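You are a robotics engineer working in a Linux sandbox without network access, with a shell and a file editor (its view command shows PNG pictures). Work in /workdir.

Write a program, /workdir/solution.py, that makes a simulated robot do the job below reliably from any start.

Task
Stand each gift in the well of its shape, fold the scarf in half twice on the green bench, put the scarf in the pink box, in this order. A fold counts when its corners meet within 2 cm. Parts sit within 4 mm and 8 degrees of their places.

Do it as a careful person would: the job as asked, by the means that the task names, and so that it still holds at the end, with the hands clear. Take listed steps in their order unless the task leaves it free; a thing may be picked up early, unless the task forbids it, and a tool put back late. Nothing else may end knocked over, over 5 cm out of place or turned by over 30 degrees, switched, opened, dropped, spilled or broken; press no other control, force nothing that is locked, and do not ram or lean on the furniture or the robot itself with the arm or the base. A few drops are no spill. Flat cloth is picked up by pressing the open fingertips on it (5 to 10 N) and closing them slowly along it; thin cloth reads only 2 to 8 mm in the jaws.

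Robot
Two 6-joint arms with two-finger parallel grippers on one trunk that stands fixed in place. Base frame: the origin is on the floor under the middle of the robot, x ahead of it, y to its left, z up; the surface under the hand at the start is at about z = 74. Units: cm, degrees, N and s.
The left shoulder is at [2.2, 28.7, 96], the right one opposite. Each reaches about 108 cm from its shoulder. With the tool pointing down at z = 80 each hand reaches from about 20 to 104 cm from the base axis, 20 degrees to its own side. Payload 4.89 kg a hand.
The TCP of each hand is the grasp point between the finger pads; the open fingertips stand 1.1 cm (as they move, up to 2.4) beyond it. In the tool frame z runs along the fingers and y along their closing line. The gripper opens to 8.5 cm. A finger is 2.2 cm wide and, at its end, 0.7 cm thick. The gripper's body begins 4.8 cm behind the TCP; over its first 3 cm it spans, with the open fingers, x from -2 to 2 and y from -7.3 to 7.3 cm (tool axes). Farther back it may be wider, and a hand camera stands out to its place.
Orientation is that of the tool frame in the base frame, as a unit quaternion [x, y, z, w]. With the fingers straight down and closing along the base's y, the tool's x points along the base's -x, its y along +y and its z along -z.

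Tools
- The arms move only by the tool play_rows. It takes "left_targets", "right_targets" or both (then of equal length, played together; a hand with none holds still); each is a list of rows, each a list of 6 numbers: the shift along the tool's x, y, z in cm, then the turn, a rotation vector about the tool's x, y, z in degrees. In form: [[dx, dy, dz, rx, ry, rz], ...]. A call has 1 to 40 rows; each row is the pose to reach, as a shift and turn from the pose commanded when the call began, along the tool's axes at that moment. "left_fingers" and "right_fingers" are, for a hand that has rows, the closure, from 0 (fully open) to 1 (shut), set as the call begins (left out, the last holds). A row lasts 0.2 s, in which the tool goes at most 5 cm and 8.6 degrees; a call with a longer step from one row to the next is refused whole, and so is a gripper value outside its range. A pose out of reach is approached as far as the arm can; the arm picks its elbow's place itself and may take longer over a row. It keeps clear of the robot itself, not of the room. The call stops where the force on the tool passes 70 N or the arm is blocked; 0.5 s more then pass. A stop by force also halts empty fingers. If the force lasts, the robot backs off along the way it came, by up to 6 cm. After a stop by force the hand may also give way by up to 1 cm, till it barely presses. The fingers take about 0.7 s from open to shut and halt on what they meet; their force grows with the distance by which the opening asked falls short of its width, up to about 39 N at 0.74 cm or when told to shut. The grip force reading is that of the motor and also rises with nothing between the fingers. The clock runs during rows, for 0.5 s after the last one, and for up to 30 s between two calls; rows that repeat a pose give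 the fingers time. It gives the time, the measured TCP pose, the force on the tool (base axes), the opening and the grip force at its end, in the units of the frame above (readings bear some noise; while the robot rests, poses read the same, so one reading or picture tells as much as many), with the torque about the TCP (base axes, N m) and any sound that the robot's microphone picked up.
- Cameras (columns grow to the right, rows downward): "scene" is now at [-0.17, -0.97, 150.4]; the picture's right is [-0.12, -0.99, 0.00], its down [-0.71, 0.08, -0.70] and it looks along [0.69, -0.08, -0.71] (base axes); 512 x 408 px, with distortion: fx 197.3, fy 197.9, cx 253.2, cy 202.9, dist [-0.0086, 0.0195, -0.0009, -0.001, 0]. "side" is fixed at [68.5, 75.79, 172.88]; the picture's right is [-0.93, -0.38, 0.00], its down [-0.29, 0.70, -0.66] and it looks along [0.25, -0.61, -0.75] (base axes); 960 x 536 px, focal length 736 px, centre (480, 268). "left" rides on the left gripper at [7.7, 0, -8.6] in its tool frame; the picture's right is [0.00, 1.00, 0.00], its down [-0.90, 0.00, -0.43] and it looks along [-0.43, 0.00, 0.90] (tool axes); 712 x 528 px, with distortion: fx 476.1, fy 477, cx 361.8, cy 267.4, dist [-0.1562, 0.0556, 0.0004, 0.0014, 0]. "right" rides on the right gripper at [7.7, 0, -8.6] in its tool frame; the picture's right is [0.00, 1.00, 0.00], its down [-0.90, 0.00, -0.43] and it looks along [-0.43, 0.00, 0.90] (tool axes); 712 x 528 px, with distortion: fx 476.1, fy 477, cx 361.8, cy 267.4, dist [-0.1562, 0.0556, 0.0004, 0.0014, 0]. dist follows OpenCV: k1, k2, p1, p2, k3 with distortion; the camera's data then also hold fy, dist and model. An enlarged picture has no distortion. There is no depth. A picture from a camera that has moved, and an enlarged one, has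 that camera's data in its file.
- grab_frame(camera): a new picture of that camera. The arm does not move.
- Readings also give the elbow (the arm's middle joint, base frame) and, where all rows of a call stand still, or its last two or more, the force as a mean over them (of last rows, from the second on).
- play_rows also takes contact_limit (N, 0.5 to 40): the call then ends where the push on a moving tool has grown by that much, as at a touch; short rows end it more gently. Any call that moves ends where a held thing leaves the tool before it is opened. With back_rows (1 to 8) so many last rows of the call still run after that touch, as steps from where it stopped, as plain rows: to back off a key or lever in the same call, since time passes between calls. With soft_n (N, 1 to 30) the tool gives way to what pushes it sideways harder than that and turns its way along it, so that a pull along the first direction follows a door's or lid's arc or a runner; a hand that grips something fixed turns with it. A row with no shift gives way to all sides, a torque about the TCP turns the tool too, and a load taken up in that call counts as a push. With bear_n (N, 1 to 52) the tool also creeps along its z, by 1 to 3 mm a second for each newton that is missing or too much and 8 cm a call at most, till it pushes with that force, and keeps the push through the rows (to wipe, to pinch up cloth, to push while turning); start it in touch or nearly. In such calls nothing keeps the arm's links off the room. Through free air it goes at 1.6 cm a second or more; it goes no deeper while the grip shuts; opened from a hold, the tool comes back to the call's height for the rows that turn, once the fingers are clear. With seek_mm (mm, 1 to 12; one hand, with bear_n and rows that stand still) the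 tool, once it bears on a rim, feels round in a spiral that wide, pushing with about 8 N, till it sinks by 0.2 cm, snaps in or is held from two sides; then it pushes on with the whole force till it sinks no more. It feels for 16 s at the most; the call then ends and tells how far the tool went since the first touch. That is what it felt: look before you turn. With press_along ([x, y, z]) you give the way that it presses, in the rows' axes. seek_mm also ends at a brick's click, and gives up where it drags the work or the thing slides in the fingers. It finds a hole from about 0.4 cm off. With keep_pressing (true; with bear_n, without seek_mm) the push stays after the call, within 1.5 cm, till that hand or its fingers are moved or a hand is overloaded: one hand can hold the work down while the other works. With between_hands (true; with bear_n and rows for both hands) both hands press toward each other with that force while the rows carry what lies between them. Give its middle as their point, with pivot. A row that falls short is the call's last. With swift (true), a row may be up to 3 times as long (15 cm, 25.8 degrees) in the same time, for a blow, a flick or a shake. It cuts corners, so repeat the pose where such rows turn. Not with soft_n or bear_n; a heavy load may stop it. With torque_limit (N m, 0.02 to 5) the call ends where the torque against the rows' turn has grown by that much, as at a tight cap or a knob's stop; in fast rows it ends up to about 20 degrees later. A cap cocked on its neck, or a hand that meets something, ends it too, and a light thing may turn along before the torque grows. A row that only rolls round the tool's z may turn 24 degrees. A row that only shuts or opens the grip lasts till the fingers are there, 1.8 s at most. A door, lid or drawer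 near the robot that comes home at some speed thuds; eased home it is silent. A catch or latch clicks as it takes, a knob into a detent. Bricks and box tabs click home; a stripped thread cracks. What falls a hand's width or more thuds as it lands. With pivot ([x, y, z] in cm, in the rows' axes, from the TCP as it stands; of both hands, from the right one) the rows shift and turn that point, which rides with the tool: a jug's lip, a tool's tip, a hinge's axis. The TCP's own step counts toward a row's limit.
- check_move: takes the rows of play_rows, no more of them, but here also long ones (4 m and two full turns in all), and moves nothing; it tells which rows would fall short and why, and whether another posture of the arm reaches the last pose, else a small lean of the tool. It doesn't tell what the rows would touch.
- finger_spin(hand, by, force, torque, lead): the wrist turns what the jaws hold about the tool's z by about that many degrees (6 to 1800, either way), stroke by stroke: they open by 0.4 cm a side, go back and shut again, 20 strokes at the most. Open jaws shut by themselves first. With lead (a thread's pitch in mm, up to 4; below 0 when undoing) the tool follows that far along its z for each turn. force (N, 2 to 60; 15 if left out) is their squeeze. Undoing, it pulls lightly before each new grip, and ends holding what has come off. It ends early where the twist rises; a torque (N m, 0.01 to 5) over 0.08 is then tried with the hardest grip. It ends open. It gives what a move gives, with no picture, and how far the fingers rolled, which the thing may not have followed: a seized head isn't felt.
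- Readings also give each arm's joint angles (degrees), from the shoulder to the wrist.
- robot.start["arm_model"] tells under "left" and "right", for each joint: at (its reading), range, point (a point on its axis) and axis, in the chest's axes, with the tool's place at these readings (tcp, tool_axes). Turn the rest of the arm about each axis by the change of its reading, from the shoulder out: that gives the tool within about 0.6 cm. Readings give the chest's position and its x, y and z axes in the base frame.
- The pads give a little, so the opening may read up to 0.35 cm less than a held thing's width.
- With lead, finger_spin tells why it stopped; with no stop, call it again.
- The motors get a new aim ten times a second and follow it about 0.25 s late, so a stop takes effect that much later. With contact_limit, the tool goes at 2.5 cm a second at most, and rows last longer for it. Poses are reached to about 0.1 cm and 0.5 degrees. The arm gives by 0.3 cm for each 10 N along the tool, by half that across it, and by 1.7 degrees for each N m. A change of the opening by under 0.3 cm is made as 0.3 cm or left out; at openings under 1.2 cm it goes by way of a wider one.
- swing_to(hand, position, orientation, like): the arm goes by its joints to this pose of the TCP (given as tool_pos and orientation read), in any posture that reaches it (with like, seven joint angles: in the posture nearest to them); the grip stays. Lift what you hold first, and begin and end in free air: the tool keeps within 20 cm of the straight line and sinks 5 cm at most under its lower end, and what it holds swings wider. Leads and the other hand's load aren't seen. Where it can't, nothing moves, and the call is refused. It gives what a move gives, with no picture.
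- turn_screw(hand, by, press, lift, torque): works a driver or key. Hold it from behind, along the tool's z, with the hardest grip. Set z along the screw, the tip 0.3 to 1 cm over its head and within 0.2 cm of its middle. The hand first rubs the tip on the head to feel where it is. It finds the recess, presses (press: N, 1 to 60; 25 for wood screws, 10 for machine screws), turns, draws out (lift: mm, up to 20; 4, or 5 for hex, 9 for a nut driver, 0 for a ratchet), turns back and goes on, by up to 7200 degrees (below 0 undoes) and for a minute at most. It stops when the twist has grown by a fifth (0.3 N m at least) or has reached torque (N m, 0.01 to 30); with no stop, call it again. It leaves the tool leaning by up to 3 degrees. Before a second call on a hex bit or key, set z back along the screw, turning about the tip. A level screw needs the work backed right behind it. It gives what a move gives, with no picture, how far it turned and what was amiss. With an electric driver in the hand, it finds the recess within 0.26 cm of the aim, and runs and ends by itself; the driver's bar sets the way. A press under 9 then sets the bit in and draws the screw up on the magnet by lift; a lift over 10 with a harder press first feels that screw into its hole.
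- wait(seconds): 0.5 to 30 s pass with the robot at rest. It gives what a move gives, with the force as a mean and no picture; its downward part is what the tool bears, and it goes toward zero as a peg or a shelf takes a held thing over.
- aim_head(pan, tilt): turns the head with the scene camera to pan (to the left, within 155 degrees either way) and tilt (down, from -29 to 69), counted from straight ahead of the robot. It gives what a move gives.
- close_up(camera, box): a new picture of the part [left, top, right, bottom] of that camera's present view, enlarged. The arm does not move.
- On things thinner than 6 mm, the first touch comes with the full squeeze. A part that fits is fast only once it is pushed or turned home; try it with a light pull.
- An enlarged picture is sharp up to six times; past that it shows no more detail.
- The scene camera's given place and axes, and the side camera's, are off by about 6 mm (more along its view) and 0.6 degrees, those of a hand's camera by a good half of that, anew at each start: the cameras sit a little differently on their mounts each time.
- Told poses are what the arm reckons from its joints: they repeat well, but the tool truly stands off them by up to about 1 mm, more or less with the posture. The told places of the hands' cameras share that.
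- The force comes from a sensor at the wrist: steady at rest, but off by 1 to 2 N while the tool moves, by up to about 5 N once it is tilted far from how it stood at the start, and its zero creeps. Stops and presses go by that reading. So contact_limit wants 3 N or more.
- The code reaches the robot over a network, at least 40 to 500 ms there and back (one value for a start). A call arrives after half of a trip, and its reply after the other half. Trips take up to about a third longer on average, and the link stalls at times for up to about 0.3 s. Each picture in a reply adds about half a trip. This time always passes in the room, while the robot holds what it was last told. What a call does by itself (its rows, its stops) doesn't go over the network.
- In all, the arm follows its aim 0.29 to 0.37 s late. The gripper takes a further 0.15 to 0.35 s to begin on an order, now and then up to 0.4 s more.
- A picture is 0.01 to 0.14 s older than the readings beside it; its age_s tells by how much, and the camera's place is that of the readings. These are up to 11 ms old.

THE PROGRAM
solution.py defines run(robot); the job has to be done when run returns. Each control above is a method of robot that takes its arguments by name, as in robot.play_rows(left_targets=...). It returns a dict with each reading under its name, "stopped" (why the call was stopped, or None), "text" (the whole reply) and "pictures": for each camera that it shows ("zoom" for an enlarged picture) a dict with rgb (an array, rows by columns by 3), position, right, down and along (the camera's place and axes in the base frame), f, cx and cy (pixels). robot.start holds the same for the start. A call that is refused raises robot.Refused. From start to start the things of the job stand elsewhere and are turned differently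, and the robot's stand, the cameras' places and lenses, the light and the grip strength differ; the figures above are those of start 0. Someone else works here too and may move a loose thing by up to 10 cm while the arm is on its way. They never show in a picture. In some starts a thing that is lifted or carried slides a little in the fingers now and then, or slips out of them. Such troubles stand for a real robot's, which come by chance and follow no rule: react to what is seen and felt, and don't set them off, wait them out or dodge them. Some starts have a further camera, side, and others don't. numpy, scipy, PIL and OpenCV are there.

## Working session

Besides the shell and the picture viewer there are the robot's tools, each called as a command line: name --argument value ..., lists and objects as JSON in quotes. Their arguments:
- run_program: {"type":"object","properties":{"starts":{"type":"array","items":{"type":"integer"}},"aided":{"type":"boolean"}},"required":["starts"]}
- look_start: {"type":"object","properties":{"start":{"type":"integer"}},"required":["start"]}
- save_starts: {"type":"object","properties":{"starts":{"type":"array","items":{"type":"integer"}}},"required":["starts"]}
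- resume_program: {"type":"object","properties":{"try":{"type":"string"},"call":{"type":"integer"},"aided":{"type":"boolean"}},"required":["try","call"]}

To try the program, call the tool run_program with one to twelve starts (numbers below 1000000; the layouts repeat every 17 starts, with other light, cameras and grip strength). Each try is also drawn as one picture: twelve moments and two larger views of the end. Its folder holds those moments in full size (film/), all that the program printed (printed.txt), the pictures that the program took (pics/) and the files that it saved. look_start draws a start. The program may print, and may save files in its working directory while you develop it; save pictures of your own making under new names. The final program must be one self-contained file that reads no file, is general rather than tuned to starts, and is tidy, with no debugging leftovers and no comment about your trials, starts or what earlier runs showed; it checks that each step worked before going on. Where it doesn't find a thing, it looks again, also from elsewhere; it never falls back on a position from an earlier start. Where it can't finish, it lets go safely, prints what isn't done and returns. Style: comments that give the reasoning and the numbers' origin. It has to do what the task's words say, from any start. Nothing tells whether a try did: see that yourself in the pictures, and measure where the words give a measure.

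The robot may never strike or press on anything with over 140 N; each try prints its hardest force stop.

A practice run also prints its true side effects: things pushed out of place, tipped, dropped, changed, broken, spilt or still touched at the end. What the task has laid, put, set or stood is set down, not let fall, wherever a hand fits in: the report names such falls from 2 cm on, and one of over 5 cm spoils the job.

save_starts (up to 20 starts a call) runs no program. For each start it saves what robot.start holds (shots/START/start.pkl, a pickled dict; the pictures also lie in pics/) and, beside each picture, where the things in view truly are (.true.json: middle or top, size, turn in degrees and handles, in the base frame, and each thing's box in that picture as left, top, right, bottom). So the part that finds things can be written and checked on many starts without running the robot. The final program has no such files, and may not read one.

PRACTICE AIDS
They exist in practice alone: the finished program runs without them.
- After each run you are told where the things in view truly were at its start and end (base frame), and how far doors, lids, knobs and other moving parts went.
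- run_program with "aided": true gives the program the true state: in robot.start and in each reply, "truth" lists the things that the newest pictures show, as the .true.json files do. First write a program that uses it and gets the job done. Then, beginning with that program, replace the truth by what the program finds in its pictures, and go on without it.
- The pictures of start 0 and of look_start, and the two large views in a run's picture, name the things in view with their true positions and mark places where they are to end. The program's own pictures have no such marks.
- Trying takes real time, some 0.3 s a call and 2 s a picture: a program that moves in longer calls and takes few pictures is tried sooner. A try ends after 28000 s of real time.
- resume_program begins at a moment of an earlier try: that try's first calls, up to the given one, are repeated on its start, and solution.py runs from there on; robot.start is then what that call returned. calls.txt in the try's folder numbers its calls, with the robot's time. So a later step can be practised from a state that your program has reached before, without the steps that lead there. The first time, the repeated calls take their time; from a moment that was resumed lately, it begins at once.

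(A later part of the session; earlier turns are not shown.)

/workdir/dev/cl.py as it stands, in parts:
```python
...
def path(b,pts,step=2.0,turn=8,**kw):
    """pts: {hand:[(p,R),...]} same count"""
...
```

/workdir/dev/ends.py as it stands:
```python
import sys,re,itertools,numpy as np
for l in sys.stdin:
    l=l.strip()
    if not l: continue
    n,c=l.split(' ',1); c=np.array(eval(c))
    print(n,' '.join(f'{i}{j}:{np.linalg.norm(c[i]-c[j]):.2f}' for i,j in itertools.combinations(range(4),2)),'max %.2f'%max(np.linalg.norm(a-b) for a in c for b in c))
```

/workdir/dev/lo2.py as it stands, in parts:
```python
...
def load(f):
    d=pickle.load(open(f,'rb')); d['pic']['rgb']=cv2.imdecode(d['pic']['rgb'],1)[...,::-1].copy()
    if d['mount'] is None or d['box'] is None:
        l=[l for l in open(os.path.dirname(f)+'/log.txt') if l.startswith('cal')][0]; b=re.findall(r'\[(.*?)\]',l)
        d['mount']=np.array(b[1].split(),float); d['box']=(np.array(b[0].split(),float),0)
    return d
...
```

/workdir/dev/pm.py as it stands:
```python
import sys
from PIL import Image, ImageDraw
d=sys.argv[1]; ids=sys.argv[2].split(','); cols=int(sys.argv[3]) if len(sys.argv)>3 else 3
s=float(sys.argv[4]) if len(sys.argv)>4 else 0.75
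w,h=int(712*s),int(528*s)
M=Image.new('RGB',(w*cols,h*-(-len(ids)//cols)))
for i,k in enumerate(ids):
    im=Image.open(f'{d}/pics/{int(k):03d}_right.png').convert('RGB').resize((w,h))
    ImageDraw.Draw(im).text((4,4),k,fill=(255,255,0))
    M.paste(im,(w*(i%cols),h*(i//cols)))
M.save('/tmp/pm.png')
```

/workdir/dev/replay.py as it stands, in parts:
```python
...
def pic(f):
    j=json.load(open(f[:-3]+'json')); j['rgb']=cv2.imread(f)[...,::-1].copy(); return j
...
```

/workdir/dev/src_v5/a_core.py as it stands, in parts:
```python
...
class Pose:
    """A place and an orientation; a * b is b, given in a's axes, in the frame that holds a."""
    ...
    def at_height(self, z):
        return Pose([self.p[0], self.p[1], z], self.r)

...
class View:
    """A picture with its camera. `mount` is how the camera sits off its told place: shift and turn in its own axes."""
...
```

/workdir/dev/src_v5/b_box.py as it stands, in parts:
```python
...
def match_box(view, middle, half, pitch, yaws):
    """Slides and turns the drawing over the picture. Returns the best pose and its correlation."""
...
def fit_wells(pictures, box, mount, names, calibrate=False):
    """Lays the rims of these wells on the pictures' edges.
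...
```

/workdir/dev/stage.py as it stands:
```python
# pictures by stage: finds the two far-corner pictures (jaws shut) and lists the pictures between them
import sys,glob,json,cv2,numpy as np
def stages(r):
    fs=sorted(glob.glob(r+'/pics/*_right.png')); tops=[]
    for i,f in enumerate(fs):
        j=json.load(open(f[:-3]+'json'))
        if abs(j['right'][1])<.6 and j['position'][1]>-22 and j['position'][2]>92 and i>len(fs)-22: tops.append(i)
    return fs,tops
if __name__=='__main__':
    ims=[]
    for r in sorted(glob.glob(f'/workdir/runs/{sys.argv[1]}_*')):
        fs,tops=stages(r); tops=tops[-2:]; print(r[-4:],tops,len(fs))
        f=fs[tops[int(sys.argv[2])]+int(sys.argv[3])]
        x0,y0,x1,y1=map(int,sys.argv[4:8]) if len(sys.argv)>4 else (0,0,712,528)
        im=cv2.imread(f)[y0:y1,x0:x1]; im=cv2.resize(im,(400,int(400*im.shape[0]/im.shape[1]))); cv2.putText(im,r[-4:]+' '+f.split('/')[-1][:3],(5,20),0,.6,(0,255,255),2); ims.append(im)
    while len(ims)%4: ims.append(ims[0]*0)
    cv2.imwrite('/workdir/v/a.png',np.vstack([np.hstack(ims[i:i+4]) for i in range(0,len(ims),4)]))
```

run_program --starts '[6008,6009,6010,6011,6012,6013,6014,6015,6016,6017,6018,6019]'

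```text
start 6008: the program ran to its end; ended at 591 s after 364 calls; force stops 0; side effects: none; picture: runs/092_start6008/film.png
truly, at the start (base frame, cm): ring box middle [60.8, -14.6, 75.5], turned -74.0 degrees; scent bottle middle [64.6, -46.4, 76.2], turned 46.0 degrees; pill box middle [64.0, -3.5, 75.2], turned 1.0 degrees; lipstick case middle [75.6, -52.6, 77.2], turned -64.0 degrees; scarf ring middle [66.5, -15.7, 75.2], turned 20.0 degrees; brooch box middle [81.5, -49.6, 75.4], turned -109.0 degrees; locket box middle [59.4, -30.5, 75.3], turned 130.0 degrees; scarf middle [85.1, 19.9, 74.1], its own corners [[66.5, 36.7, 74.0], [67.7, 1.6, 74.0], [103.7, 2.8, 74.0], [102.5, 38.2, 74.0]], 100% lying open; green bench top [92.7, -17.5, 74.0], turned -90.0 degrees; pink box top [84.0, -17.5, 74.4], turned -90.0 degrees; pink box middle [84.0, -23.5, 75.5], turned -90.0 degrees
truly, at the end (base frame, cm): ring box middle [92.7, -32.8, 76.7], turned -90.0 degrees; scent bottle middle [89.8, -38.2, 77.3], turned 90.0 degrees; pill box middle [86.9, -32.8, 76.4], turned 1.0 degrees; lipstick case middle [83.9, -38.3, 78.4], turned -90.0 degrees; scarf ring middle [81.1, -32.9, 76.4], turned 21.0 degrees; brooch box middle [78.2, -38.2, 76.5], turned -30.0 degrees; locket box middle [75.3, -32.9, 76.5], turned -92.0 degrees; scarf middle [83.8, -17.9, 74.8], its own corners [[92.4, -26.3, 74.5], [91.8, -26.3, 74.5], [91.6, -26.6, 75.3], [92.3, -26.9, 74.4]], 26% lying open; green bench top [92.7, -17.5, 74.0], turned -90.0 degrees; pink box top [84.0, -17.5, 74.4], turned -90.0 degrees; ink pad lid middle [35.0, -71.3, 79.4], turned to -0.0 degrees (shut 0.0, open 175.0); ink pad middle [35.0, -71.4, 78.6], turned 180.0 degrees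; folded teal t-shirt middle [78.6, 62.9, 79.2], turned -91.0 degrees; folded teal t-shirt middle [79.4, 62.3, 77.1], turned -89.0 degrees; folded teal t-shirt middle [79.2, 62.7, 75.0], turned -89.0 degrees
truly, parts that move: ink pad lid turns from 0 (shut) to 175 (open) degrees: -0 at the start, -0 to -0 on the way, -0 at the end
Trying again, as the jaws do not read the width of the ring box.

start 6009: the program ran to its end; ended at 562 s after 330 calls; force stops 0; side effects: none; picture: runs/092_start6009/film.png
truly, at the start (base frame, cm): ring box middle [60.7, -26.5, 75.5], turned -117.0 degrees; scent bottle middle [66.5, -27.3, 76.2], turned -60.0 degrees; pill box middle [68.7, -19.9, 75.2], turned -176.0 degrees; lipstick case middle [66.9, -61.3, 77.2], turned 118.0 degrees; scarf ring middle [68.1, -46.7, 75.2], turned -15.0 degrees; brooch box middle [61.6, -49.8, 75.4], turned 92.0 degrees; locket box middle [63.2, -39.6, 75.3], turned -157.0 degrees; scarf middle [84.9, 6.7, 74.1], its own corners [[64.2, 20.9, 74.0], [70.1, -13.7, 74.0], [105.6, -7.8, 74.0], [99.7, 27.1, 74.0]], 100% lying open; green bench top [92.7, -32.5, 74.0], turned -90.0 degrees; pink box top [84.0, -32.5, 74.4], turned -90.0 degrees
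truly, at the end (base frame, cm): ring box middle [92.7, -47.8, 76.7], turned -90.0 degrees; scent bottle middle [89.8, -53.2, 77.3], turned 90.0 degrees; pill box middle [86.9, -47.8, 76.4], turned -176.0 degrees; lipstick case middle [83.9, -53.3, 78.4], turned 90.0 degrees; scarf ring middle [81.1, -47.8, 76.4], turned -16.0 degrees; brooch box middle [78.3, -53.3, 76.5], turned -150.0 degrees; locket box middle [75.4, -47.7, 76.5], turned -87.0 degrees; scarf middle [84.0, -32.9, 74.8], its own corners [[91.8, -41.8, 74.5], [92.0, -41.5, 74.9], [91.5, -42.1, 75.2], [91.9, -41.8, 74.4]], 25% lying open; green bench top [92.7, -32.5, 74.0], turned -90.0 degrees; pink box top [84.0, -32.5, 74.4], turned -90.0 degrees; folded teal t-shirt middle [78.6, 47.9, 79.2], turned -91.0 degrees; folded teal t-shirt middle [79.4, 47.3, 77.1], turned -89.0 degrees; folded teal t-shirt middle [79.2, 47.7, 75.0], turned -89.0 degrees
truly, parts that move: ink pad lid turns from 0 (shut) to 175 (open) degrees: -0 at the start, -0 to -0 on the way, -0 at the end

start 6010: the program ran to its end; ended at 597 s after 322 calls; force stops 0; side effects: none; picture: runs/092_start6010/film.png
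truly, at the start (base frame, cm): ring box middle [64.4, -18.1, 75.5], turned 174.0 degrees; scent bottle middle [62.9, -38.3, 76.2], turned -13.0 degrees; pill box middle [60.9, -6.5, 75.2], turned 173.0 degrees; lipstick case middle [61.5, -26.1, 77.2], turned 100.0 degrees; scarf ring middle [65.7, -13.0, 75.2], turned 19.0 degrees; brooch box middle [74.0, -57.5, 75.4], turned -96.0 degrees; locket box middle [67.9, -24.7, 75.3], turned -169.0 degrees; scarf middle [85.7, 11.8, 74.1], its own corners [[65.5, 26.7, 74.0], [70.2, -8.1, 74.0], [105.9, -3.4, 74.0], [101.2, 31.7, 74.0]], 100% lying open; green bench top [92.7, -22.5, 74.0], turned -90.0 degrees; pink box top [84.0, -22.5, 74.4], turned -90.0 degrees; pink box middle [84.0, -28.5, 75.5], turned -90.0 degrees
truly, at the end (base frame, cm): ring box middle [92.8, -37.8, 76.7], turned 90.0 degrees; scent bottle middle [89.8, -43.4, 77.3], turned -90.0 degrees; pill box middle [86.9, -37.9, 76.4], turned 173.0 degrees; lipstick case middle [84.0, -43.2, 78.4], turned 90.0 degrees; scarf ring middle [81.1, -37.8, 76.4], turned 21.0 degrees; brooch box middle [78.1, -43.2, 76.5], turned 150.0 degrees; locket box middle [75.3, -37.9, 76.5], turned 89.0 degrees; scarf middle [83.6, -22.8, 74.9], its own corners [[92.1, -31.0, 74.5], [91.5, -31.2, 74.5], [91.4, -31.9, 74.5], [91.9, -31.5, 74.4]], 25% lying open; green bench top [92.7, -22.5, 74.0], turned -90.0 degrees; pink box top [84.0, -22.5, 74.4], turned -90.0 degrees; ink pad lid middle [35.0, -76.3, 79.4], turned to -0.0 degrees (shut 0.0, open 175.0); ink pad middle [35.0, -76.4, 78.6], turned 180.0 degrees; folded teal t-shirt middle [78.6, 57.9, 79.2], turned -91.0 degrees; folded teal t-shirt middle [79.4, 57.3, 77.1], turned -89.0 degrees; folded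 teal t-shirt middle [79.2, 57.7, 75.0], turned -89.0 degrees
truly, parts that move: ink pad lid turns from 0 (shut) to 175 (open) degrees: -0 at the start, -0 to -0 on the way, -0 at the end

start 6011: the program ran to its end; ended at 3672 s after 2680 calls; force stops 0; side effects: none; picture: runs/092_start6011/film.png
truly, at the start (base frame, cm): ring box middle [61.2, -0.5, 75.5], turned 143.0 degrees; scent bottle middle [61.1, -33.9, 76.2], turned -116.0 degrees; pill box middle [64.8, -16.1, 75.2], turned -84.0 degrees; lipstick case middle [84.1, -49.4, 77.2], turned -84.0 degrees; scarf ring middle [65.1, -22.4, 75.2], turned -97.0 degrees; brooch box middle [73.0, -52.2, 75.4], turned -157.0 degrees; locket box middle [67.2, -31.1, 75.3], turned -58.0 degrees; scarf middle [85.4, 20.4, 74.1], its own corners [[65.2, 35.3, 74.0], [69.9, 0.5, 74.0], [105.6, 5.2, 74.0], [100.9, 40.3, 74.0]], 100% lying open; green bench top [92.7, -17.5, 74.0], turned -90.0 degrees; pink box top [84.0, -17.5, 74.4], turned -90.0 degrees; pink box middle [84.0, -23.5, 75.5], turned -90.0 degrees
truly, at the end (base frame, cm): ring box middle [61.0, -0.9, 75.5], turned 143.0 degrees; scent bottle middle [61.5, -34.1, 76.2], turned -117.0 degrees; pill box middle [64.8, -16.1, 75.2], turned -84.0 degrees; lipstick case middle [84.1, -49.4, 77.2], turned -84.0 degrees; scarf ring middle [65.1, -22.4, 75.2], turned -97.0 degrees; brooch box middle [73.0, -52.2, 75.4], turned -157.0 degrees; locket box middle [67.1, -31.1, 75.3], turned -58.0 degrees; scarf middle [85.4, 20.4, 74.1], its own corners [[65.2, 35.3, 74.0], [69.9, 0.5, 74.0], [105.6, 5.2, 74.0], [100.9, 40.3, 74.0]], 100% lying open; green bench top [92.7, -17.5, 74.0], turned -90.0 degrees; pink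 box top [84.0, -17.5, 74.4], turned -90.0 degrees; ink pad lid middle [35.0, -71.3, 79.4], turned to -0.0 degrees (shut 0.0, open 175.0); ink pad middle [35.0, -71.4, 78.6], turned 180.0 degrees; folded teal t-shirt middle [78.6, 62.9, 79.2], turned -91.0 degrees; folded teal t-shirt middle [79.4, 62.3, 77.1], turned -89.0 degrees; folded teal t-shirt middle [79.2, 62.7, 75.0], turned -89.0 degrees
truly, parts that move: ink pad lid turns from 0 (shut) to 175 (open) degrees: -0 at the start, -0 to -0 on the way, -0 at the end
rs met something on their way round the pill box.
Trying again, as the pill box is lost.
Trying again, as the fingers met something on their way round the scarf ring.
Trying again, as the scarf ring is lost.
Trying again, as the fingers met something on their way round the scarf ring.
Trying again, as the fingers met something on their way round the locket box.
Trying again, as the locket box is lost.
Trying again, as the fingers met something on their way round the locket box.
Trying again, as the locket box is lost.
Trying again, as the fingers met something on their way round the locket box.
Trying again, as the locket box is lost.
Trying again, as the fingers met something on their way round the brooch box.
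Trying again, as the brooch box is lost.
Trying again, as the fingers met something on their way round the brooch box.
Trying again, as the brooch box is lost.
Trying again, as the fingers met something on their way round the brooch box.
Trying again, as the brooch box is lost.
Trying again, as the fingers met something on their way round the scent bottle.
Trying again, as the scent bottle is lost.
Trying again, as the fingers met something on their way round the scent bottle.
Trying again, as the scent bottle is lost.
Trying again, as the fingers met something on their way round the scent bottle.
Trying again, as the scent bottle is lost.
Trying again, as the fingers met something on their way round the lipstick case.
Trying again, as the fingers met something on their way round the lipstick case.
Trying again, as the lipstick case is not where it was seen.
Trying again, as the fingers met something on their way round the lipstick case.
Trying again, as the lipstick case is not where it was seen.
Trying again, as the lipstick case is not where it was seen.
Trying again, as the fingers met something on their way round the lipstick case.
Trying again, as the lipstick case is not where it was seen.
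Trying again, as the lipstick case is not where it was seen.
Trying again, as the fingers met something on their way round the lipstick case.
Trying again, as the lipstick case is not where it was seen.
Trying again, as the lipstick case is not where it was seen.
Trying again, as the fingers met something on their way round the lipstick case.
Not done: standing the gifts in their wells, the first fold, the second fold, putting the scarf in the box. Reason: not in its well: ring box, pill box, scarf ring, locket box, brooch box, scent bottle, lipstick case.

start 6012: the program ran to its end; ended at 494 s after 328 calls; force stops 0; side effects: none; picture: runs/092_start6012/film.png
truly, at the start (base frame, cm): ring box middle [68.0, -0.1, 75.5], turned 142.0 degrees; scent bottle middle [61.1, -19.2, 76.2], turned -167.0 degrees; pill box middle [61.9, 0.3, 75.2], turned 5.0 degrees; lipstick case middle [65.5, -32.0, 77.2], turned 15.0 degrees; scarf ring middle [63.2, -12.3, 75.2], turned 40.0 degrees; brooch box middle [63.7, -26.5, 75.4], turned 39.0 degrees; locket box middle [69.9, -51.5, 75.3], turned -26.0 degrees; scarf middle [80.5, 26.1, 74.1], its own corners [[60.9, 41.9, 74.0], [64.2, 6.9, 74.0], [100.0, 10.1, 74.0], [96.8, 45.4, 74.0]], 100% lying open; green bench top [92.8, -12.5, 74.0], turned -90.0 degrees; pink box top [84.0, -12.5, 74.4], turned -90.0 degrees; pink box middle [84.0, -18.5, 75.5], turned -90.0 degrees
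truly, at the end (base frame, cm): ring box middle [92.7, -27.8, 76.7], turned -180.0 degrees; scent bottle middle [89.8, -33.3, 77.3], turned 90.0 degrees; pill box middle [86.9, -27.7, 76.4], turned 5.0 degrees; lipstick case middle [84.0, -33.2, 78.4], turned 0.0 degrees; scarf ring middle [81.0, -27.8, 76.4], turned 39.0 degrees; brooch box middle [78.1, -33.2, 76.5], turned 30.0 degrees; locket box middle [75.3, -27.8, 76.5], turned -86.0 degrees; scarf middle [83.9, -12.6, 74.8], its own corners [[92.6, -20.9, 74.5], [91.6, -21.2, 74.5], [91.5, -21.7, 74.6], [92.3, -21.7, 74.4]], 26% lying open; green bench top [92.8, -12.5, 74.0], turned -90.0 degrees; pink box top [84.0, -12.5, 74.4], turned -90.0 degrees; ink pad lid middle [35.0, -66.3, 79.4], turned to -0.0 degrees (shut 0.0, open 175.0); ink pad middle [35.0, -66.4, 78.6], turned -180.0 degrees; folded teal t-shirt middle [78.6, 68.0, 79.2], turned -91.0 degrees; lot card middle [17.0, -67.0, 78.0], turned -176.0 degrees; rubber stamp middle [37.0, -85.0, 81.9], turned -170.0 degrees; folded teal t-shirt middle [79.3, 67.4, 77.1], turned -89.0 degrees
truly, parts that move: ink pad lid turns from 0 (shut) to 175 (open) degrees: -0 at the start, -0 to -0 on the way, -0 at the end

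start 6013: the program ran to its end; ended at 645 s after 404 calls; force stops 0; side effects: none; picture: runs/092_start6013/film.png
truly, at the start (base frame, cm): ring box middle [63.5, -5.1, 75.5], turned -117.0 degrees; scent bottle middle [68.3, -48.7, 76.2], turned -6.0 degrees; pill box middle [65.2, -13.2, 75.2], turned -168.0 degrees; lipstick case middle [63.9, -27.8, 77.2], turned 112.0 degrees; scarf ring middle [66.2, -34.1, 75.2], turned -141.0 degrees; brooch box middle [68.8, -41.2, 75.4], turned -50.0 degrees; locket box middle [63.7, -20.9, 75.3], turned 127.0 degrees; scarf middle [88.9, 22.8, 74.1], its own corners [[69.7, 39.0, 74.0], [72.1, 3.9, 74.0], [108.1, 6.3, 74.0], [105.6, 41.7, 74.0]], 100% lying open; green bench top [92.7, -12.5, 74.0], turned -90.0 degrees; pink box top [84.0, -12.5, 74.4], turned -90.0 degrees; pink box middle [84.0, -18.5, 75.5], turned -90.0 degrees
truly, at the end (base frame, cm): ring box middle [92.7, -27.8, 76.7], turned -90.0 degrees; scent bottle middle [89.8, -33.3, 77.3], turned -90.0 degrees; pill box middle [86.9, -27.8, 76.4], turned -168.0 degrees; lipstick case middle [84.0, -33.1, 78.4], turned 91.0 degrees; scarf ring middle [81.1, -27.8, 76.4], turned 169.0 degrees; brooch box middle [78.1, -33.2, 76.5], turned -90.0 degrees; locket box middle [75.3, -27.9, 76.5], turned 87.0 degrees; scarf middle [83.5, -12.6, 74.9], its own corners [[92.1, -20.8, 74.5], [91.1, -21.1, 74.5], [91.1, -21.7, 74.6], [91.8, -21.7, 74.4]], 25% lying open; green bench top [92.7, -12.5, 74.0], turned -90.0 degrees; pink box top [84.0, -12.5, 74.4], turned -90.0 degrees; ink pad lid middle [35.0, -66.3, 79.4], turned to -0.0 degrees (shut 0.0, open 175.0); ink pad middle [35.0, -66.4, 78.6], turned 180.0 degrees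; folded teal t-shirt middle [78.6, 67.9, 79.2], turned -91.0 degrees; lot card middle [17.0, -67.0, 78.0], turned -176.0 degrees; folded teal t-shirt middle [79.4, 67.3, 77.1], turned -89.0 degrees; rubber stamp middle [37.0, -85.0, 81.9], turned -170.0 degrees
truly, parts that move: ink pad lid turns from 0 (shut) to 175 (open) degrees: -0 at the start, -0 to -0 on the way, -0 at the end
Trying again, as a move was stopped: stopped in row 6 (right hand): the held thing left the tool; the commanded pose is now the measured one.
Trying again, as a move was stopped: stopped in row 7 (right hand): the held thing left the tool; the commanded pose is now the measured one.

start 6014: the program ran to its end; ended at 634 s after 412 calls; force stops 0; side effects: none; picture: runs/092_start6014/film.png
truly, at the start (base frame, cm): ring box middle [67.2, -45.0, 75.5], turned -27.0 degrees; scent bottle middle [73.4, -59.9, 76.2], turned -32.0 degrees; pill box middle [65.5, -15.7, 75.2], turned 32.0 degrees; lipstick case middle [60.2, -32.7, 77.2], turned -7.0 degrees; scarf ring middle [62.7, -39.3, 75.2], turned -160.0 degrees; brooch box middle [62.3, -26.0, 75.4], turned 172.0 degrees; locket box middle [63.4, -52.0, 75.3], turned 47.0 degrees; scarf middle [86.5, 9.7, 74.1], its own corners [[67.0, 25.5, 74.0], [70.1, -9.5, 74.0], [106.0, -6.4, 74.0], [102.8, 29.0, 74.0]], 100% lying open; green bench top [92.8, -27.5, 74.0], turned -90.0 degrees; pink box top [84.0, -27.5, 74.4], turned -90.0 degrees
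truly, at the end (base frame, cm): ring box middle [92.6, -42.7, 76.7], turned 0.0 degrees; scent bottle middle [89.8, -48.1, 77.3], turned -90.0 degrees; pill box middle [86.9, -42.7, 76.4], turned 32.0 degrees; lipstick case middle [84.0, -48.2, 78.4], turned 0.0 degrees; scarf ring middle [81.1, -42.7, 76.4], turned -169.0 degrees; brooch box middle [78.2, -48.1, 76.5], turned 30.0 degrees; locket box middle [75.3, -42.8, 76.5], turned -91.0 degrees; scarf middle [83.6, -27.7, 74.9], its own corners [[92.2, -35.9, 74.5], [91.5, -36.1, 74.5], [91.5, -36.7, 74.5], [91.6, -36.7, 74.4]], 25% lying open; green bench top [92.8, -27.5, 74.0], turned -90.0 degrees; pink box top [84.0, -27.5, 74.4], turned -90.0 degrees; folded teal t-shirt middle [78.6, 53.0, 79.2], turned -91.0 degrees; folded teal t-shirt middle [79.3, 52.4, 77.1], turned -89.0 degrees; folded teal t-shirt middle [79.2, 52.7, 75.0], turned -89.0 degrees; ink pad lid middle [35.0, -81.3, 79.4], turned to -0.0 degrees (shut 0.0, open 175.0); ink pad middle [35.0, -81.4, 78.6], turned -180.0 degrees
truly, parts that move: ink pad lid turns from 0 (shut) to 175 (open) degrees: -0 at the start, -0 to -0 on the way, -0 at the end
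Trying again, as the jaws do not read the width of the scarf ring.

start 6015: the program ran to its end; ended at 483 s after 329 calls; force stops 0; side effects: none; picture: runs/092_start6015/film.png
truly, at the start (base frame, cm): ring box middle [60.8, -12.2, 75.5], turned 25.0 degrees; scent bottle middle [82.4, -55.9, 76.2], turned 169.0 degrees; pill box middle [66.6, -23.3, 75.2], turned 75.0 degrees; lipstick case middle [74.9, -59.8, 77.2], turned 165.0 degrees; scarf ring middle [59.7, -25.1, 75.2], turned 175.0 degrees; brooch box middle [63.1, -54.7, 75.4], turned 46.0 degrees; locket box middle [63.0, -40.5, 75.3], turned 49.0 degrees; scarf middle [87.9, 9.3, 74.1], its own corners [[70.7, 27.6, 74.0], [69.0, -7.5, 74.0], [105.0, -9.3, 74.0], [106.7, 26.1, 74.0]], 100% lying open; green bench top [92.7, -27.5, 74.0], turned -90.0 degrees; pink box top [84.0, -27.5, 74.4], turned -90.0 degrees; pink box middle [84.0, -33.5, 75.5], turned -90.0 degrees
truly, at the end (base frame, cm): ring box middle [92.7, -42.8, 76.7], turned 0.0 degrees; scent bottle middle [89.8, -48.1, 77.3], turned -90.0 degrees; pill box middle [86.9, -42.8, 76.4], turned 75.0 degrees; lipstick case middle [84.0, -48.2, 78.4], turned -180.0 degrees; scarf ring middle [81.1, -42.8, 76.4], turned 175.0 degrees; brooch box middle [78.2, -48.1, 76.5], turned 150.0 degrees; locket box middle [75.3, -42.8, 76.5], turned 90.0 degrees; scarf middle [83.6, -27.8, 74.8], its own corners [[91.5, -36.8, 74.5], [91.9, -36.2, 74.5], [91.4, -36.8, 74.6], [91.4, -37.1, 74.4]], 25% lying open; green bench top [92.7, -27.5, 74.0], turned -90.0 degrees; pink box top [84.0, -27.5, 74.4], turned -90.0 degrees; folded teal t-shirt middle [78.6, 52.9, 79.2], turned -91.0 degrees; folded teal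 t-shirt middle [79.4, 52.3, 77.1], turned -89.0 degrees; folded teal t-shirt middle [79.2, 52.7, 75.0], turned -89.0 degrees; ink pad lid middle [35.0, -81.3, 79.4], turned to -0.0 degrees (shut 0.0, open 175.0); ink pad middle [35.0, -81.4, 78.6], turned 180.0 degrees
truly, parts that move: ink pad lid turns from 0 (shut) to 175 (open) degrees: -0 at the start, -0 to -0 on the way, -0 at the end

start 6016: the program ran to its end; ended at 524 s after 321 calls; force stops 0; side effects: none; picture: runs/092_start6016/film.png
truly, at the start (base frame, cm): ring box middle [65.9, -25.6, 75.5], turned -100.0 degrees; scent bottle middle [67.2, -41.6, 76.2], turned -25.0 degrees; pill box middle [65.1, -19.4, 75.2], turned 89.0 degrees; lipstick case middle [62.1, -62.8, 77.2], turned -160.0 degrees; scarf ring middle [60.2, -24.2, 75.2], turned -157.0 degrees; brooch box middle [71.2, -62.4, 75.4], turned -141.0 degrees; locket box middle [65.0, -32.8, 75.3], turned 157.0 degrees; scarf middle [81.3, 4.7, 74.1], its own corners [[59.6, 17.4, 74.0], [68.0, -16.8, 74.0], [103.0, -8.2, 74.0], [94.5, 26.2, 74.0]], 100% lying open; green bench top [92.8, -32.5, 74.0], turned -90.0 degrees; pink box top [84.0, -32.5, 74.4], turned -90.0 degrees; pink box middle [84.0, -38.5, 75.5], turned -90.0 degrees
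truly, at the end (base frame, cm): ring box middle [92.8, -47.9, 76.7], turned -90.0 degrees; scent bottle middle [89.9, -53.1, 77.3], turned 90.0 degrees; pill box middle [86.9, -47.8, 76.4], turned 88.0 degrees; lipstick case middle [83.9, -53.1, 78.4], turned 180.0 degrees; scarf ring middle [81.2, -47.8, 76.4], turned -157.0 degrees; brooch box middle [78.2, -53.2, 76.5], turned -30.0 degrees; locket box middle [75.3, -47.9, 76.5], turned -87.0 degrees; scarf middle [83.6, -32.9, 74.9], its own corners [[91.6, -41.4, 74.4], [91.8, -41.6, 74.5], [91.4, -42.2, 74.5], [91.4, -41.9, 74.4]], 25% lying open; green bench top [92.8, -32.5, 74.0], turned -90.0 degrees; pink box top [84.0, -32.5, 74.4], turned -90.0 degrees; folded teal t-shirt middle [78.6, 48.0, 79.2], turned -91.0 degrees; folded teal t-shirt middle [79.3, 47.4, 77.1], turned -89.0 degrees; folded teal t-shirt middle [79.2, 47.7, 75.0], turned -89.0 degrees
truly, parts that move: ink pad lid turns from 0 (shut) to 175 (open) degrees: -0 at the start, -0 to -0 on the way, -0 at the end

start 6017: the program ran to its end; ended at 712 s after 383 calls; force stops 0; side effects: none; picture: runs/092_start6017/film.png
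truly, at the start (base frame, cm): ring box middle [62.1, -14.5, 75.5], turned -10.0 degrees; scent bottle middle [70.0, -62.7, 76.2], turned 110.0 degrees; pill box middle [66.6, -26.4, 75.2], turned -30.0 degrees; lipstick case middle [64.1, -47.0, 77.2], turned 109.0 degrees; scarf ring middle [68.2, -34.1, 75.2], turned 100.0 degrees; brooch box middle [71.8, -70.5, 75.4], turned 14.0 degrees; locket box middle [63.4, -40.3, 75.3], turned 168.0 degrees; scarf middle [81.2, 4.4, 74.1], its own corners [[63.4, 22.1, 74.0], [62.8, -12.7, 74.2], [98.8, -13.7, 74.0], [99.4, 21.9, 74.0]], 100% lying open; green bench top [92.7, -32.5, 74.0], turned -90.0 degrees; pink box top [84.0, -32.5, 74.4], turned -90.0 degrees; ink pad lid middle [35.0, -86.3, 79.4], turned to -0.0 degrees (shut 0.0, open 175.0); ink pad middle [35.0, -86.4, 78.6], turned -180.0 degrees; lot card middle [17.0, -87.0, 78.0], turned -176.0 degrees; lot card middle [17.0, -98.0, 78.0], turned 177.0 degrees; rubber stamp middle [37.0, -105.0, 81.9], turned -170.0 degrees; folded teal t-shirt middle [78.6, 48.0, 79.2], turned -91.0 degrees
truly, at the end (base frame, cm): ring box middle [92.8, -47.7, 76.7], turned 90.0 degrees; scent bottle middle [89.8, -53.1, 77.3], turned 90.0 degrees; pill box middle [86.9, -47.8, 76.4], turned -30.0 degrees; lipstick case middle [84.0, -53.1, 78.4], turned 90.0 degrees; scarf ring middle [81.1, -47.7, 76.4], turned 101.0 degrees; brooch box middle [78.2, -53.1, 76.5], turned -90.0 degrees; locket box middle [75.4, -47.7, 76.5], turned 90.0 degrees; scarf middle [83.9, -32.9, 74.8], its own corners [[92.0, -41.7, 74.5], [91.7, -41.3, 74.5], [91.7, -41.9, 74.7], [91.8, -42.2, 74.4]], 25% lying open; green bench top [92.7, -32.5, 74.0], turned -90.0 degrees; pink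 box top [84.0, -32.5, 74.4], turned -90.0 degrees; folded teal t-shirt middle [78.6, 48.0, 79.2], turned -91.0 degrees; folded teal t-shirt middle [79.3, 47.4, 77.1], turned -89.0 degrees; folded teal t-shirt middle [79.2, 47.7, 75.0], turned -89.0 degrees
truly, parts that move: ink pad lid turns from 0 (shut) to 175 (open) degrees: -0 at the start, -0 to -0 on the way, -0 at the end
Trying again, as a move was stopped: stopped in row 30 (right hand): the held thing left the tool; the commanded pose is now the measured one.

start 6018: the program ran to its end; ended at 831 s after 518 calls; force stops 0; side effects: none; picture: runs/092_start6018/film.png
truly, at the start (base frame, cm): ring box middle [64.5, -3.8, 75.5], turned -91.0 degrees; scent bottle middle [64.9, -12.4, 76.2], turned -100.0 degrees; pill box middle [63.1, 3.1, 75.2], turned -67.0 degrees; lipstick case middle [59.0, -5.2, 77.2], turned -105.0 degrees; scarf ring middle [64.1, -19.3, 75.2], turned -83.0 degrees; brooch box middle [61.7, -44.4, 75.4], turned 164.0 degrees; locket box middle [78.8, -44.8, 75.3], turned -104.0 degrees; scarf middle [84.3, 24.1, 74.1], its own corners [[65.8, 41.1, 74.0], [66.8, 5.9, 74.0], [102.8, 6.8, 74.0], [101.8, 42.3, 74.0]], 100% lying open; green bench top [92.7, -12.5, 74.0], turned -90.0 degrees; pink box top [84.0, -12.5, 74.4], turned -90.0 degrees; pink box middle [84.0, -18.5, 75.5], turned -90.0 degrees
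truly, at the end (base frame, cm): ring box middle [92.8, -27.9, 76.7], turned -90.0 degrees; scent bottle middle [89.8, -33.3, 77.3], turned -90.0 degrees; pill box middle [86.9, -27.9, 76.4], turned -67.0 degrees; lipstick case middle [84.0, -33.3, 78.4], turned -89.0 degrees; scarf ring middle [81.1, -27.9, 76.4], turned 118.0 degrees; brooch box middle [78.2, -33.2, 76.5], turned -90.0 degrees; locket box middle [75.3, -27.8, 76.5], turned -89.0 degrees; scarf middle [83.7, -12.6, 74.8], its own corners [[92.4, -20.6, 74.4], [91.9, -20.8, 74.6], [91.6, -21.6, 74.5], [92.2, -21.2, 74.4]], 25% lying open; green bench top [92.7, -12.5, 74.0], turned -90.0 degrees; pink box top [84.0, -12.6, 74.4], turned -90.0 degrees; ink pad lid middle [35.0, -66.3, 79.4], turned to -0.0 degrees (shut 0.0, open 175.0); ink pad middle [35.0, -66.4, 78.6], turned 180.0 degrees; folded teal t-shirt middle [78.6, 67.9, 79.2], turned -91.0 degrees; rubber stamp middle [37.0, -85.0, 81.9], turned -170.0 degrees; folded teal t-shirt middle [79.4, 67.3, 77.1], turned -89.0 degrees
truly, parts that move: ink pad lid turns from 0 (shut) to 175 (open) degrees: -0 at the start, -0 to -0 on the way, -0 at the end
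Trying again, as the scarf ring did not go into its well.
Trying again, as the jaws do not read the width of the scarf ring.

start 6019: the program ran to its end; ended at 534 s after 348 calls; force stops 0; side effects: none; picture: runs/092_start6019/film.png
truly, at the start (base frame, cm): ring box middle [62.0, -3.7, 75.5], turned 144.0 degrees; scent bottle middle [60.1, -14.9, 76.2], turned -123.0 degrees; pill box middle [65.7, -15.8, 75.2], turned 114.0 degrees; lipstick case middle [64.2, -24.0, 77.2], turned 21.0 degrees; scarf ring middle [66.7, -38.5, 75.2], turned -24.0 degrees; brooch box middle [78.7, -48.4, 75.4], turned -71.0 degrees; locket box middle [63.7, -32.2, 75.3], turned -20.0 degrees; scarf middle [78.0, 26.6, 74.1], its own corners [[57.7, 41.4, 74.0], [62.6, 6.6, 74.0], [98.3, 11.5, 74.0], [93.3, 46.6, 74.0]], 100% lying open; green bench top [92.7, -12.5, 74.0], turned -90.0 degrees; pink box top [84.0, -12.5, 74.4], turned -90.0 degrees; pink box middle [84.0, -18.5, 75.5], turned -90.0 degrees
truly, at the end (base frame, cm): ring box middle [92.7, -27.9, 76.7], turned 180.0 degrees; scent bottle middle [89.8, -33.3, 77.3], turned -90.0 degrees; pill box middle [86.9, -27.9, 76.4], turned 113.0 degrees; lipstick case middle [83.9, -33.3, 78.4], turned 0.0 degrees; scarf ring middle [81.1, -27.8, 76.4], turned -24.0 degrees; brooch box middle [78.2, -33.2, 76.5], turned 30.0 degrees; locket box middle [75.3, -27.8, 76.5], turned 91.0 degrees; scarf middle [83.6, -12.8, 74.9], its own corners [[91.9, -21.2, 74.8], [91.0, -21.6, 74.7], [90.9, -22.1, 74.7], [91.8, -21.8, 74.4]], 25% lying open; green bench top [92.7, -12.5, 74.0], turned -90.0 degrees; pink box top [84.0, -12.5, 74.4], turned -90.0 degrees; ink pad lid middle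 [35.0, -66.3, 79.4], turned to -0.0 degrees (shut 0.0, open 175.0); ink pad middle [35.0, -66.4, 78.6], turned 180.0 degrees; folded teal t-shirt middle [78.6, 67.9, 79.2], turned -91.0 degrees; lot card middle [17.0, -67.0, 78.0], turned -176.0 degrees; folded teal t-shirt middle [79.4, 67.3, 77.1], turned -89.0 degrees; rubber stamp middle [37.0, -85.0, 81.9], turned -170.0 degrees
truly, parts that move: ink pad lid turns from 0 (shut) to 175 (open) degrees: -0 at the start, -0 to -0 on the way, -0 at the end
```

```bash
cd /workdir; python3 dev/ends.py <<'E'
6008 [[92.4, -26.3, 74.5], [91.8, -26.3, 74.5], [91.6, -26.6, 75.3], [92.3, -26.9, 74.4]]
6009 [[91.8, -41.8, 74.5], [92.0, -41.5, 74.9], [91.5, -42.1, 75.2], [91.9, -41.8, 74.4]]
6010 [[92.1, -31.0, 74.5], [91.5, -31.2, 74.5], [91.4, -31.9, 74.5], [91.9, -31.5, 74.4]]
6012 [[92.6, -20.9, 74.5], [91.6, -21.2, 74.5], [91.5, -21.7, 74.6], [92.3, -21.7, 74.4]]
6013 [[92.1, -20.8, 74.5], [91.1, -21.1, 74.5], [91.1, -21.7, 74.6], [91.8, -21.7, 74.4]]
6014 [[92.2, -35.9, 74.5], [91.5, -36.1, 74.5], [91.5, -36.7, 74.5], [91.6, -36.7, 74.4]]
6015 [[91.5, -36.8, 74.5], [91.9, -36.2, 74.5], [91.4, -36.8, 74.6], [91.4, -37.1, 74.4]]
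6016 [[91.6, -41.4, 74.4], [91.8, -41.6, 74.5], [91.4, -42.2, 74.5], [91.4, -41.9, 74.4]]
6017 [[92.0, -41.7, 74.5], [91.7, -41.3, 74.5], [91.7, -41.9, 74.7], [91.8, -42.2, 74.4]]
6018 [[92.4, -20.6, 74.4], [91.9, -20.8, 74.6], [91.6, -21.6, 74.5], [92.2, -21.2, 74.4]]
6019 [[91.9, -21.2, 74.8], [91.0, -21.6, 74.7], [90.9, -22.1, 74.7], [91.8, -21.8, 74.4]]
E
r=runs/092_start6011; head -8 $r/printed.txt; head -50 $r/calls.txt | tr '\n' ';'; echo; head -36 runs/092_start6010/calls.txt | tr '\n' ';'; echo; ls $r/pics | grep png | head -24 | tr '\n' ' '; for f in $(ls $r/pics/*right.json | head -14); do python3 -c "
import json,sys; j=json.load(open('$f')); print('$f'[-14:-11],j['position'],j['along'])"; done; python3 dev/pm.py $r $(ls $r/pics | grep right.png | head -12 | sed 's/_.*//' | tr '\n' ',' | sed 's/,$//') 4 0.55
```

```text
6008 01:0.60 02:1.17 03:0.62 12:0.88 13:0.79 23:1.18 max 1.18
6009 01:0.54 02:0.82 03:0.14 12:0.84 13:0.59 23:0.94 max 0.94
6010 01:0.63 02:1.14 03:0.55 12:0.71 13:0.51 23:0.65 max 1.14
6012 01:1.04 02:1.36 03:0.86 12:0.52 13:0.87 23:0.82 max 1.36
6013 01:1.04 02:1.35 03:0.95 12:0.61 13:0.93 23:0.73 max 1.35
6014 01:0.73 02:1.06 03:1.00 12:0.60 13:0.62 23:0.14 max 1.06
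6015 01:0.72 02:0.14 03:0.33 12:0.79 13:1.03 23:0.36 max 1.03
6016 01:0.30 02:0.83 03:0.54 12:0.72 13:0.51 23:0.32 max 0.83
6017 01:0.50 02:0.41 03:0.55 12:0.63 13:0.91 23:0.44 max 0.91
6018 01:0.57 02:1.28 03:0.63 12:0.86 13:0.54 23:0.73 max 1.28
6019 01:0.99 02:1.35 03:0.73 12:0.51 13:0.88 23:0.99 max 1.35
Trying again, as the fingers met something on their way round the ring box.
Trying again, as the ring box is lost.
Trying again, as the fingers met something on their way round the ring box.
Trying again, as the ring box is lost.
Trying again, as the fingers met something on their way round the ring box.
Trying again, as the ring box is lost.
Trying again, as the fingers met something on their way round the pill box.
Trying again, as the pill box is lost.
1 2.5 s play_rows;2 2.8 s check_move;3 5.3 s play_rows;4 5.4 s grab_frame;5 8.8 s play_rows;6 9.9 s aim_head;7 10.1 s grab_frame;8 10.4 s check_move;9 13.4 s play_rows;10 13.6 s grab_frame;11 13.8 s check_move;12 15.9 s play_rows;13 16.0 s grab_frame;14 18.5 s play_rows;15 20.8 s play_rows;16 22.4 s play_rows;17 26.1 s play_rows;18 26.2 s grab_frame;19 30.0 s play_rows;20 30.1 s grab_frame;21 33.8 s play_rows;22 33.9 s grab_frame;23 34.4 s check_move;24 38.1 s play_rows;25 38.2 s grab_frame;26 42.6 s check_move;27 45.6 s play_rows;28 45.7 s grab_frame;29 47.8 s check_move;30 47.9 s check_move;31 51.8 s play_rows;32 51.8 s grab_frame;33 52.1 s check_move;34 52.2 s check_move;35 53.2 s play_rows;36 54.7 s play_rows;37 54.8 s grab_frame;38 55.1 s check_move;39 55.2 s check_move;40 56.2 s play_rows;41 59.4 s play_rows;42 60.7 s play_rows;43 62.6 s play_rows;44 62.7 s check_move;45 63.8 s play_rows;46 66.9 s play_rows;47 67.0 s grab_frame;48 67.2 s check_move;49 70.3 s play_rows;50 70.4 s grab_frame;
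1 3.1 s play_rows;2 3.7 s check_move;3 6.1 s play_rows;4 6.4 s grab_frame;5 7.0 s check_move;6 9.4 s play_rows;7 9.8 s grab_frame;8 12.8 s play_rows;9 15.3 s play_rows;10 17.3 s play_rows;11 21.3 s play_rows;12 21.6 s grab_frame;13 25.8 s play_rows;14 26.1 s grab_frame;15 30.3 s play_rows;16 30.6 s grab_frame;17 31.2 s check_move;18 35.2 s play_rows;19 35.5 s grab_frame;20 40.5 s check_move;21 43.9 s play_rows;22 44.2 s grab_frame;23 45.4 s check_move;24 45.7 s check_move;25 49.4 s play_rows;26 49.7 s grab_frame;27 50.2 s check_move;28 50.5 s check_move;29 54.1 s play_rows;30 57.7 s play_rows;31 59.1 s play_rows;32 60.5 s play_rows;33 62.3 s play_rows;34 62.6 s grab_frame;35 70.9 s play_rows;36 71.2 s grab_frame;
000_left.png 000_right.png 000_scene.png 000_side.png 005_right.png 008_scene.png 011_right.png 015_right.png 021_right.png 024_right.png 026_right.png 030_right.png 034_right.png 039_right.png 044_right.png 056_right.png 059_right.png 063_right.png 066_right.png 070_right.png 073_right.png 077_right.png 081_right.png 084_right.png 000 [45.66, -26.66, 107.69] [0.4298, -0.0009, -0.9028]
005 [66.12, -16.81, 119.93] [0.4049, -0.0014, -0.9144]
011 [69.35, -24.12, 119.99] [0.4083, 0.0015, -0.9129]
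015 [75.09, -30.49, 109.98] [0.1409, -0.002, -0.99]
021 [82.38, -47.93, 97.45] [0.0004, 0.432, -0.9019]
024 [70.43, -36.44, 97.39] [0.4337, -0.006, -0.9011]
026 [79.5, -24.99, 97.54] [-0.005, -0.43, -0.9029]
030 [60.72, -16.58, 109.84] [0.3435, -0.002, -0.9392]
034 [65.41, -54.67, 109.86] [0.3414, -0.0008, -0.94]
039 [54.05, 3.29, 92.63] [0.3473, -0.255, -0.9024]
044 [53.33, 3.88, 92.53] [0.3426, -0.2614, -0.9024]
056 [67.33, -24.77, 119.91] [0.409, -0.0008, -0.9125]
059 [78.1, -26.55, 100.09] [0.2213, -0.4797, -0.8491]
063 [71.7, -36.69, 100.04] [0.528, -0.0034, -0.8493]
```

View /tmp/pm.png

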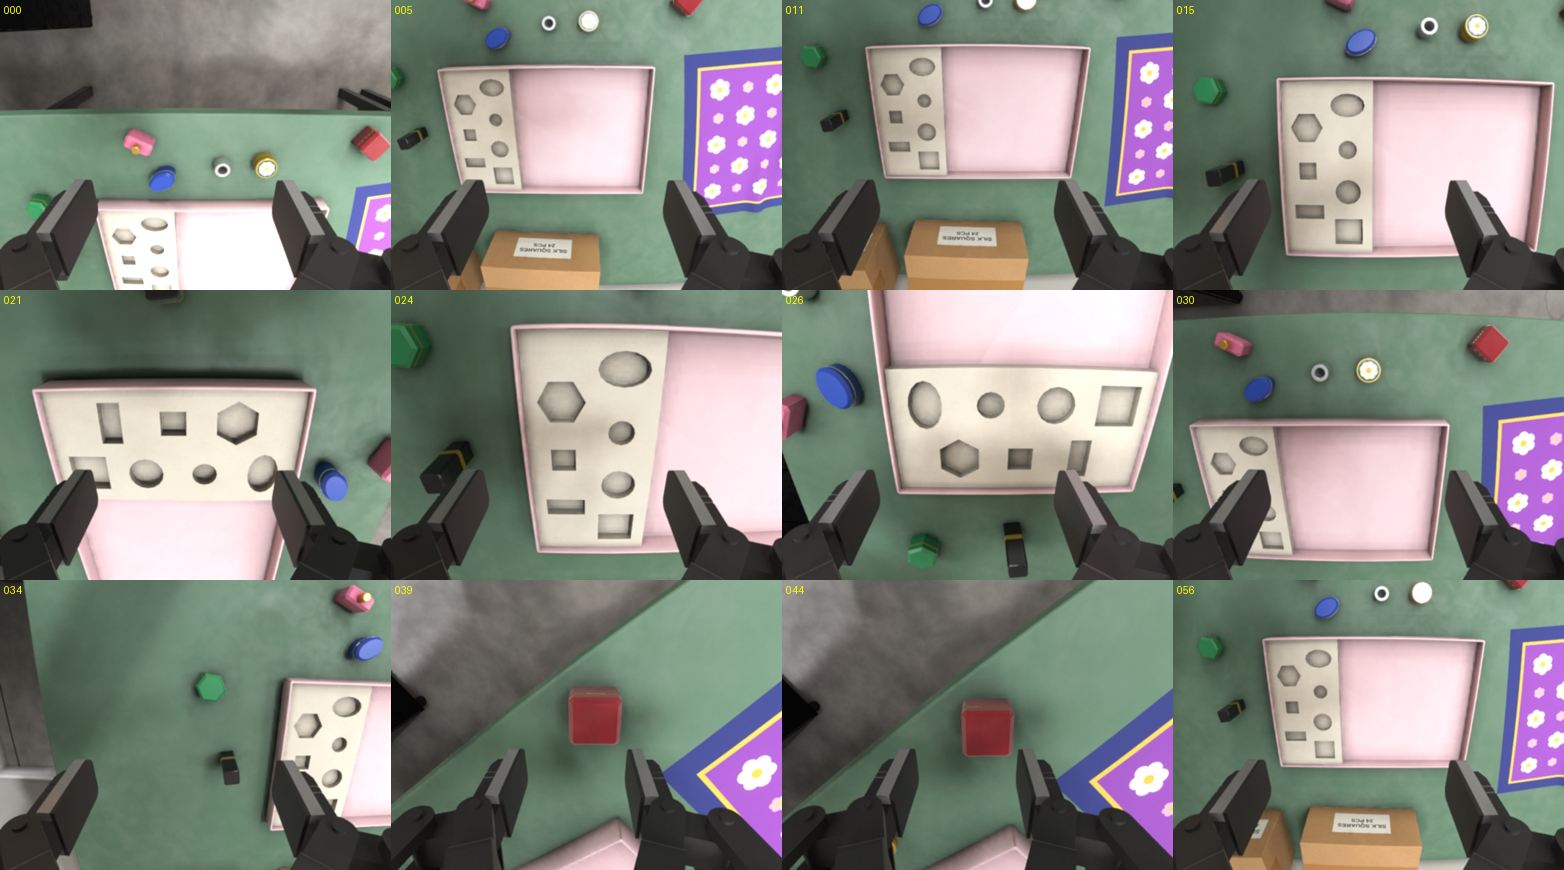

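```bash
cd /workdir; cat > dev/r6011.py <<'E'
import sys
sys.path.insert(0,'/workdir/dev')
from replay import *
r='/workdir/runs/092_start6011'
P=lambda k: pic(f'{r}/pics/{k:03d}_right.png')
for sc,k in (('000',5),('008',11)):
    b0,m=S.match_box(S.View(pic(f'{r}/pics/{sc}_scene.png')),[85,0,74],(45,60),1.0,range(0,360,8)); print('scene',b0.p,b0.yaw,m)
    box,m=S.match_box(S.View(P(k)),b0.p,(14,14),.4,b0.yaw+np.arange(-24,25,2)); print('sight',box.p,box.yaw,m)
    for z in (73.9,):
        b,mount,found=S.fit_wells([P(k) for k in (15,21,24,26)],box.at_height(z),np.zeros(6),list(S.WELLS),True); print('  cal',b.p,b.yaw,mount,found)
b,mount,found=S.fit_wells([P(k) for k in (15,21,24,26)],S.Pose([84,-23.5,73.95]),np.zeros(6),list(S.WELLS),True); print('true start',b.p,b.yaw,mount,found)
print([pic(f)['position'] for f in sorted(glob.glob('/workdir/runs/092_start6010/pics/*right.png'))[3:6]])
E
python3 dev/r6011.py
```

```text
scene [ 81.86 -16.74  74.  ] -104.0 0.5962134599685669
sight [ 77.46 -18.74  74.  ] -89.99999999999999 0.49866384267807007
  cal [ 78.09 -18.78  73.9 ] -91.48293690246994 [-0.24  0.12  0.12  0.26  0.02  0.38] 0.04766949152542373
scene [ 85. -24.  74.] 0.0 0.8248621225357056
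sight [ 83.4 -24.4  74. ] 0.0 0.8290924429893494
  cal [ 83.   -24.66  73.9 ] -0.6374009053037747 [-0.55 -0.29 -0.49  0.01 -0.6  -0.58] 0.5561440677966102
true start [ 83.95 -23.54  73.95] -0.08732941547860676 [ 0.63  0.6  -0.11  0.21 -0.37  0.06] 0.972457627118644
[[83.23, -51.71, 97.56], [71.52, -40.54, 97.61], [80.09, -29.38, 97.51]]
```

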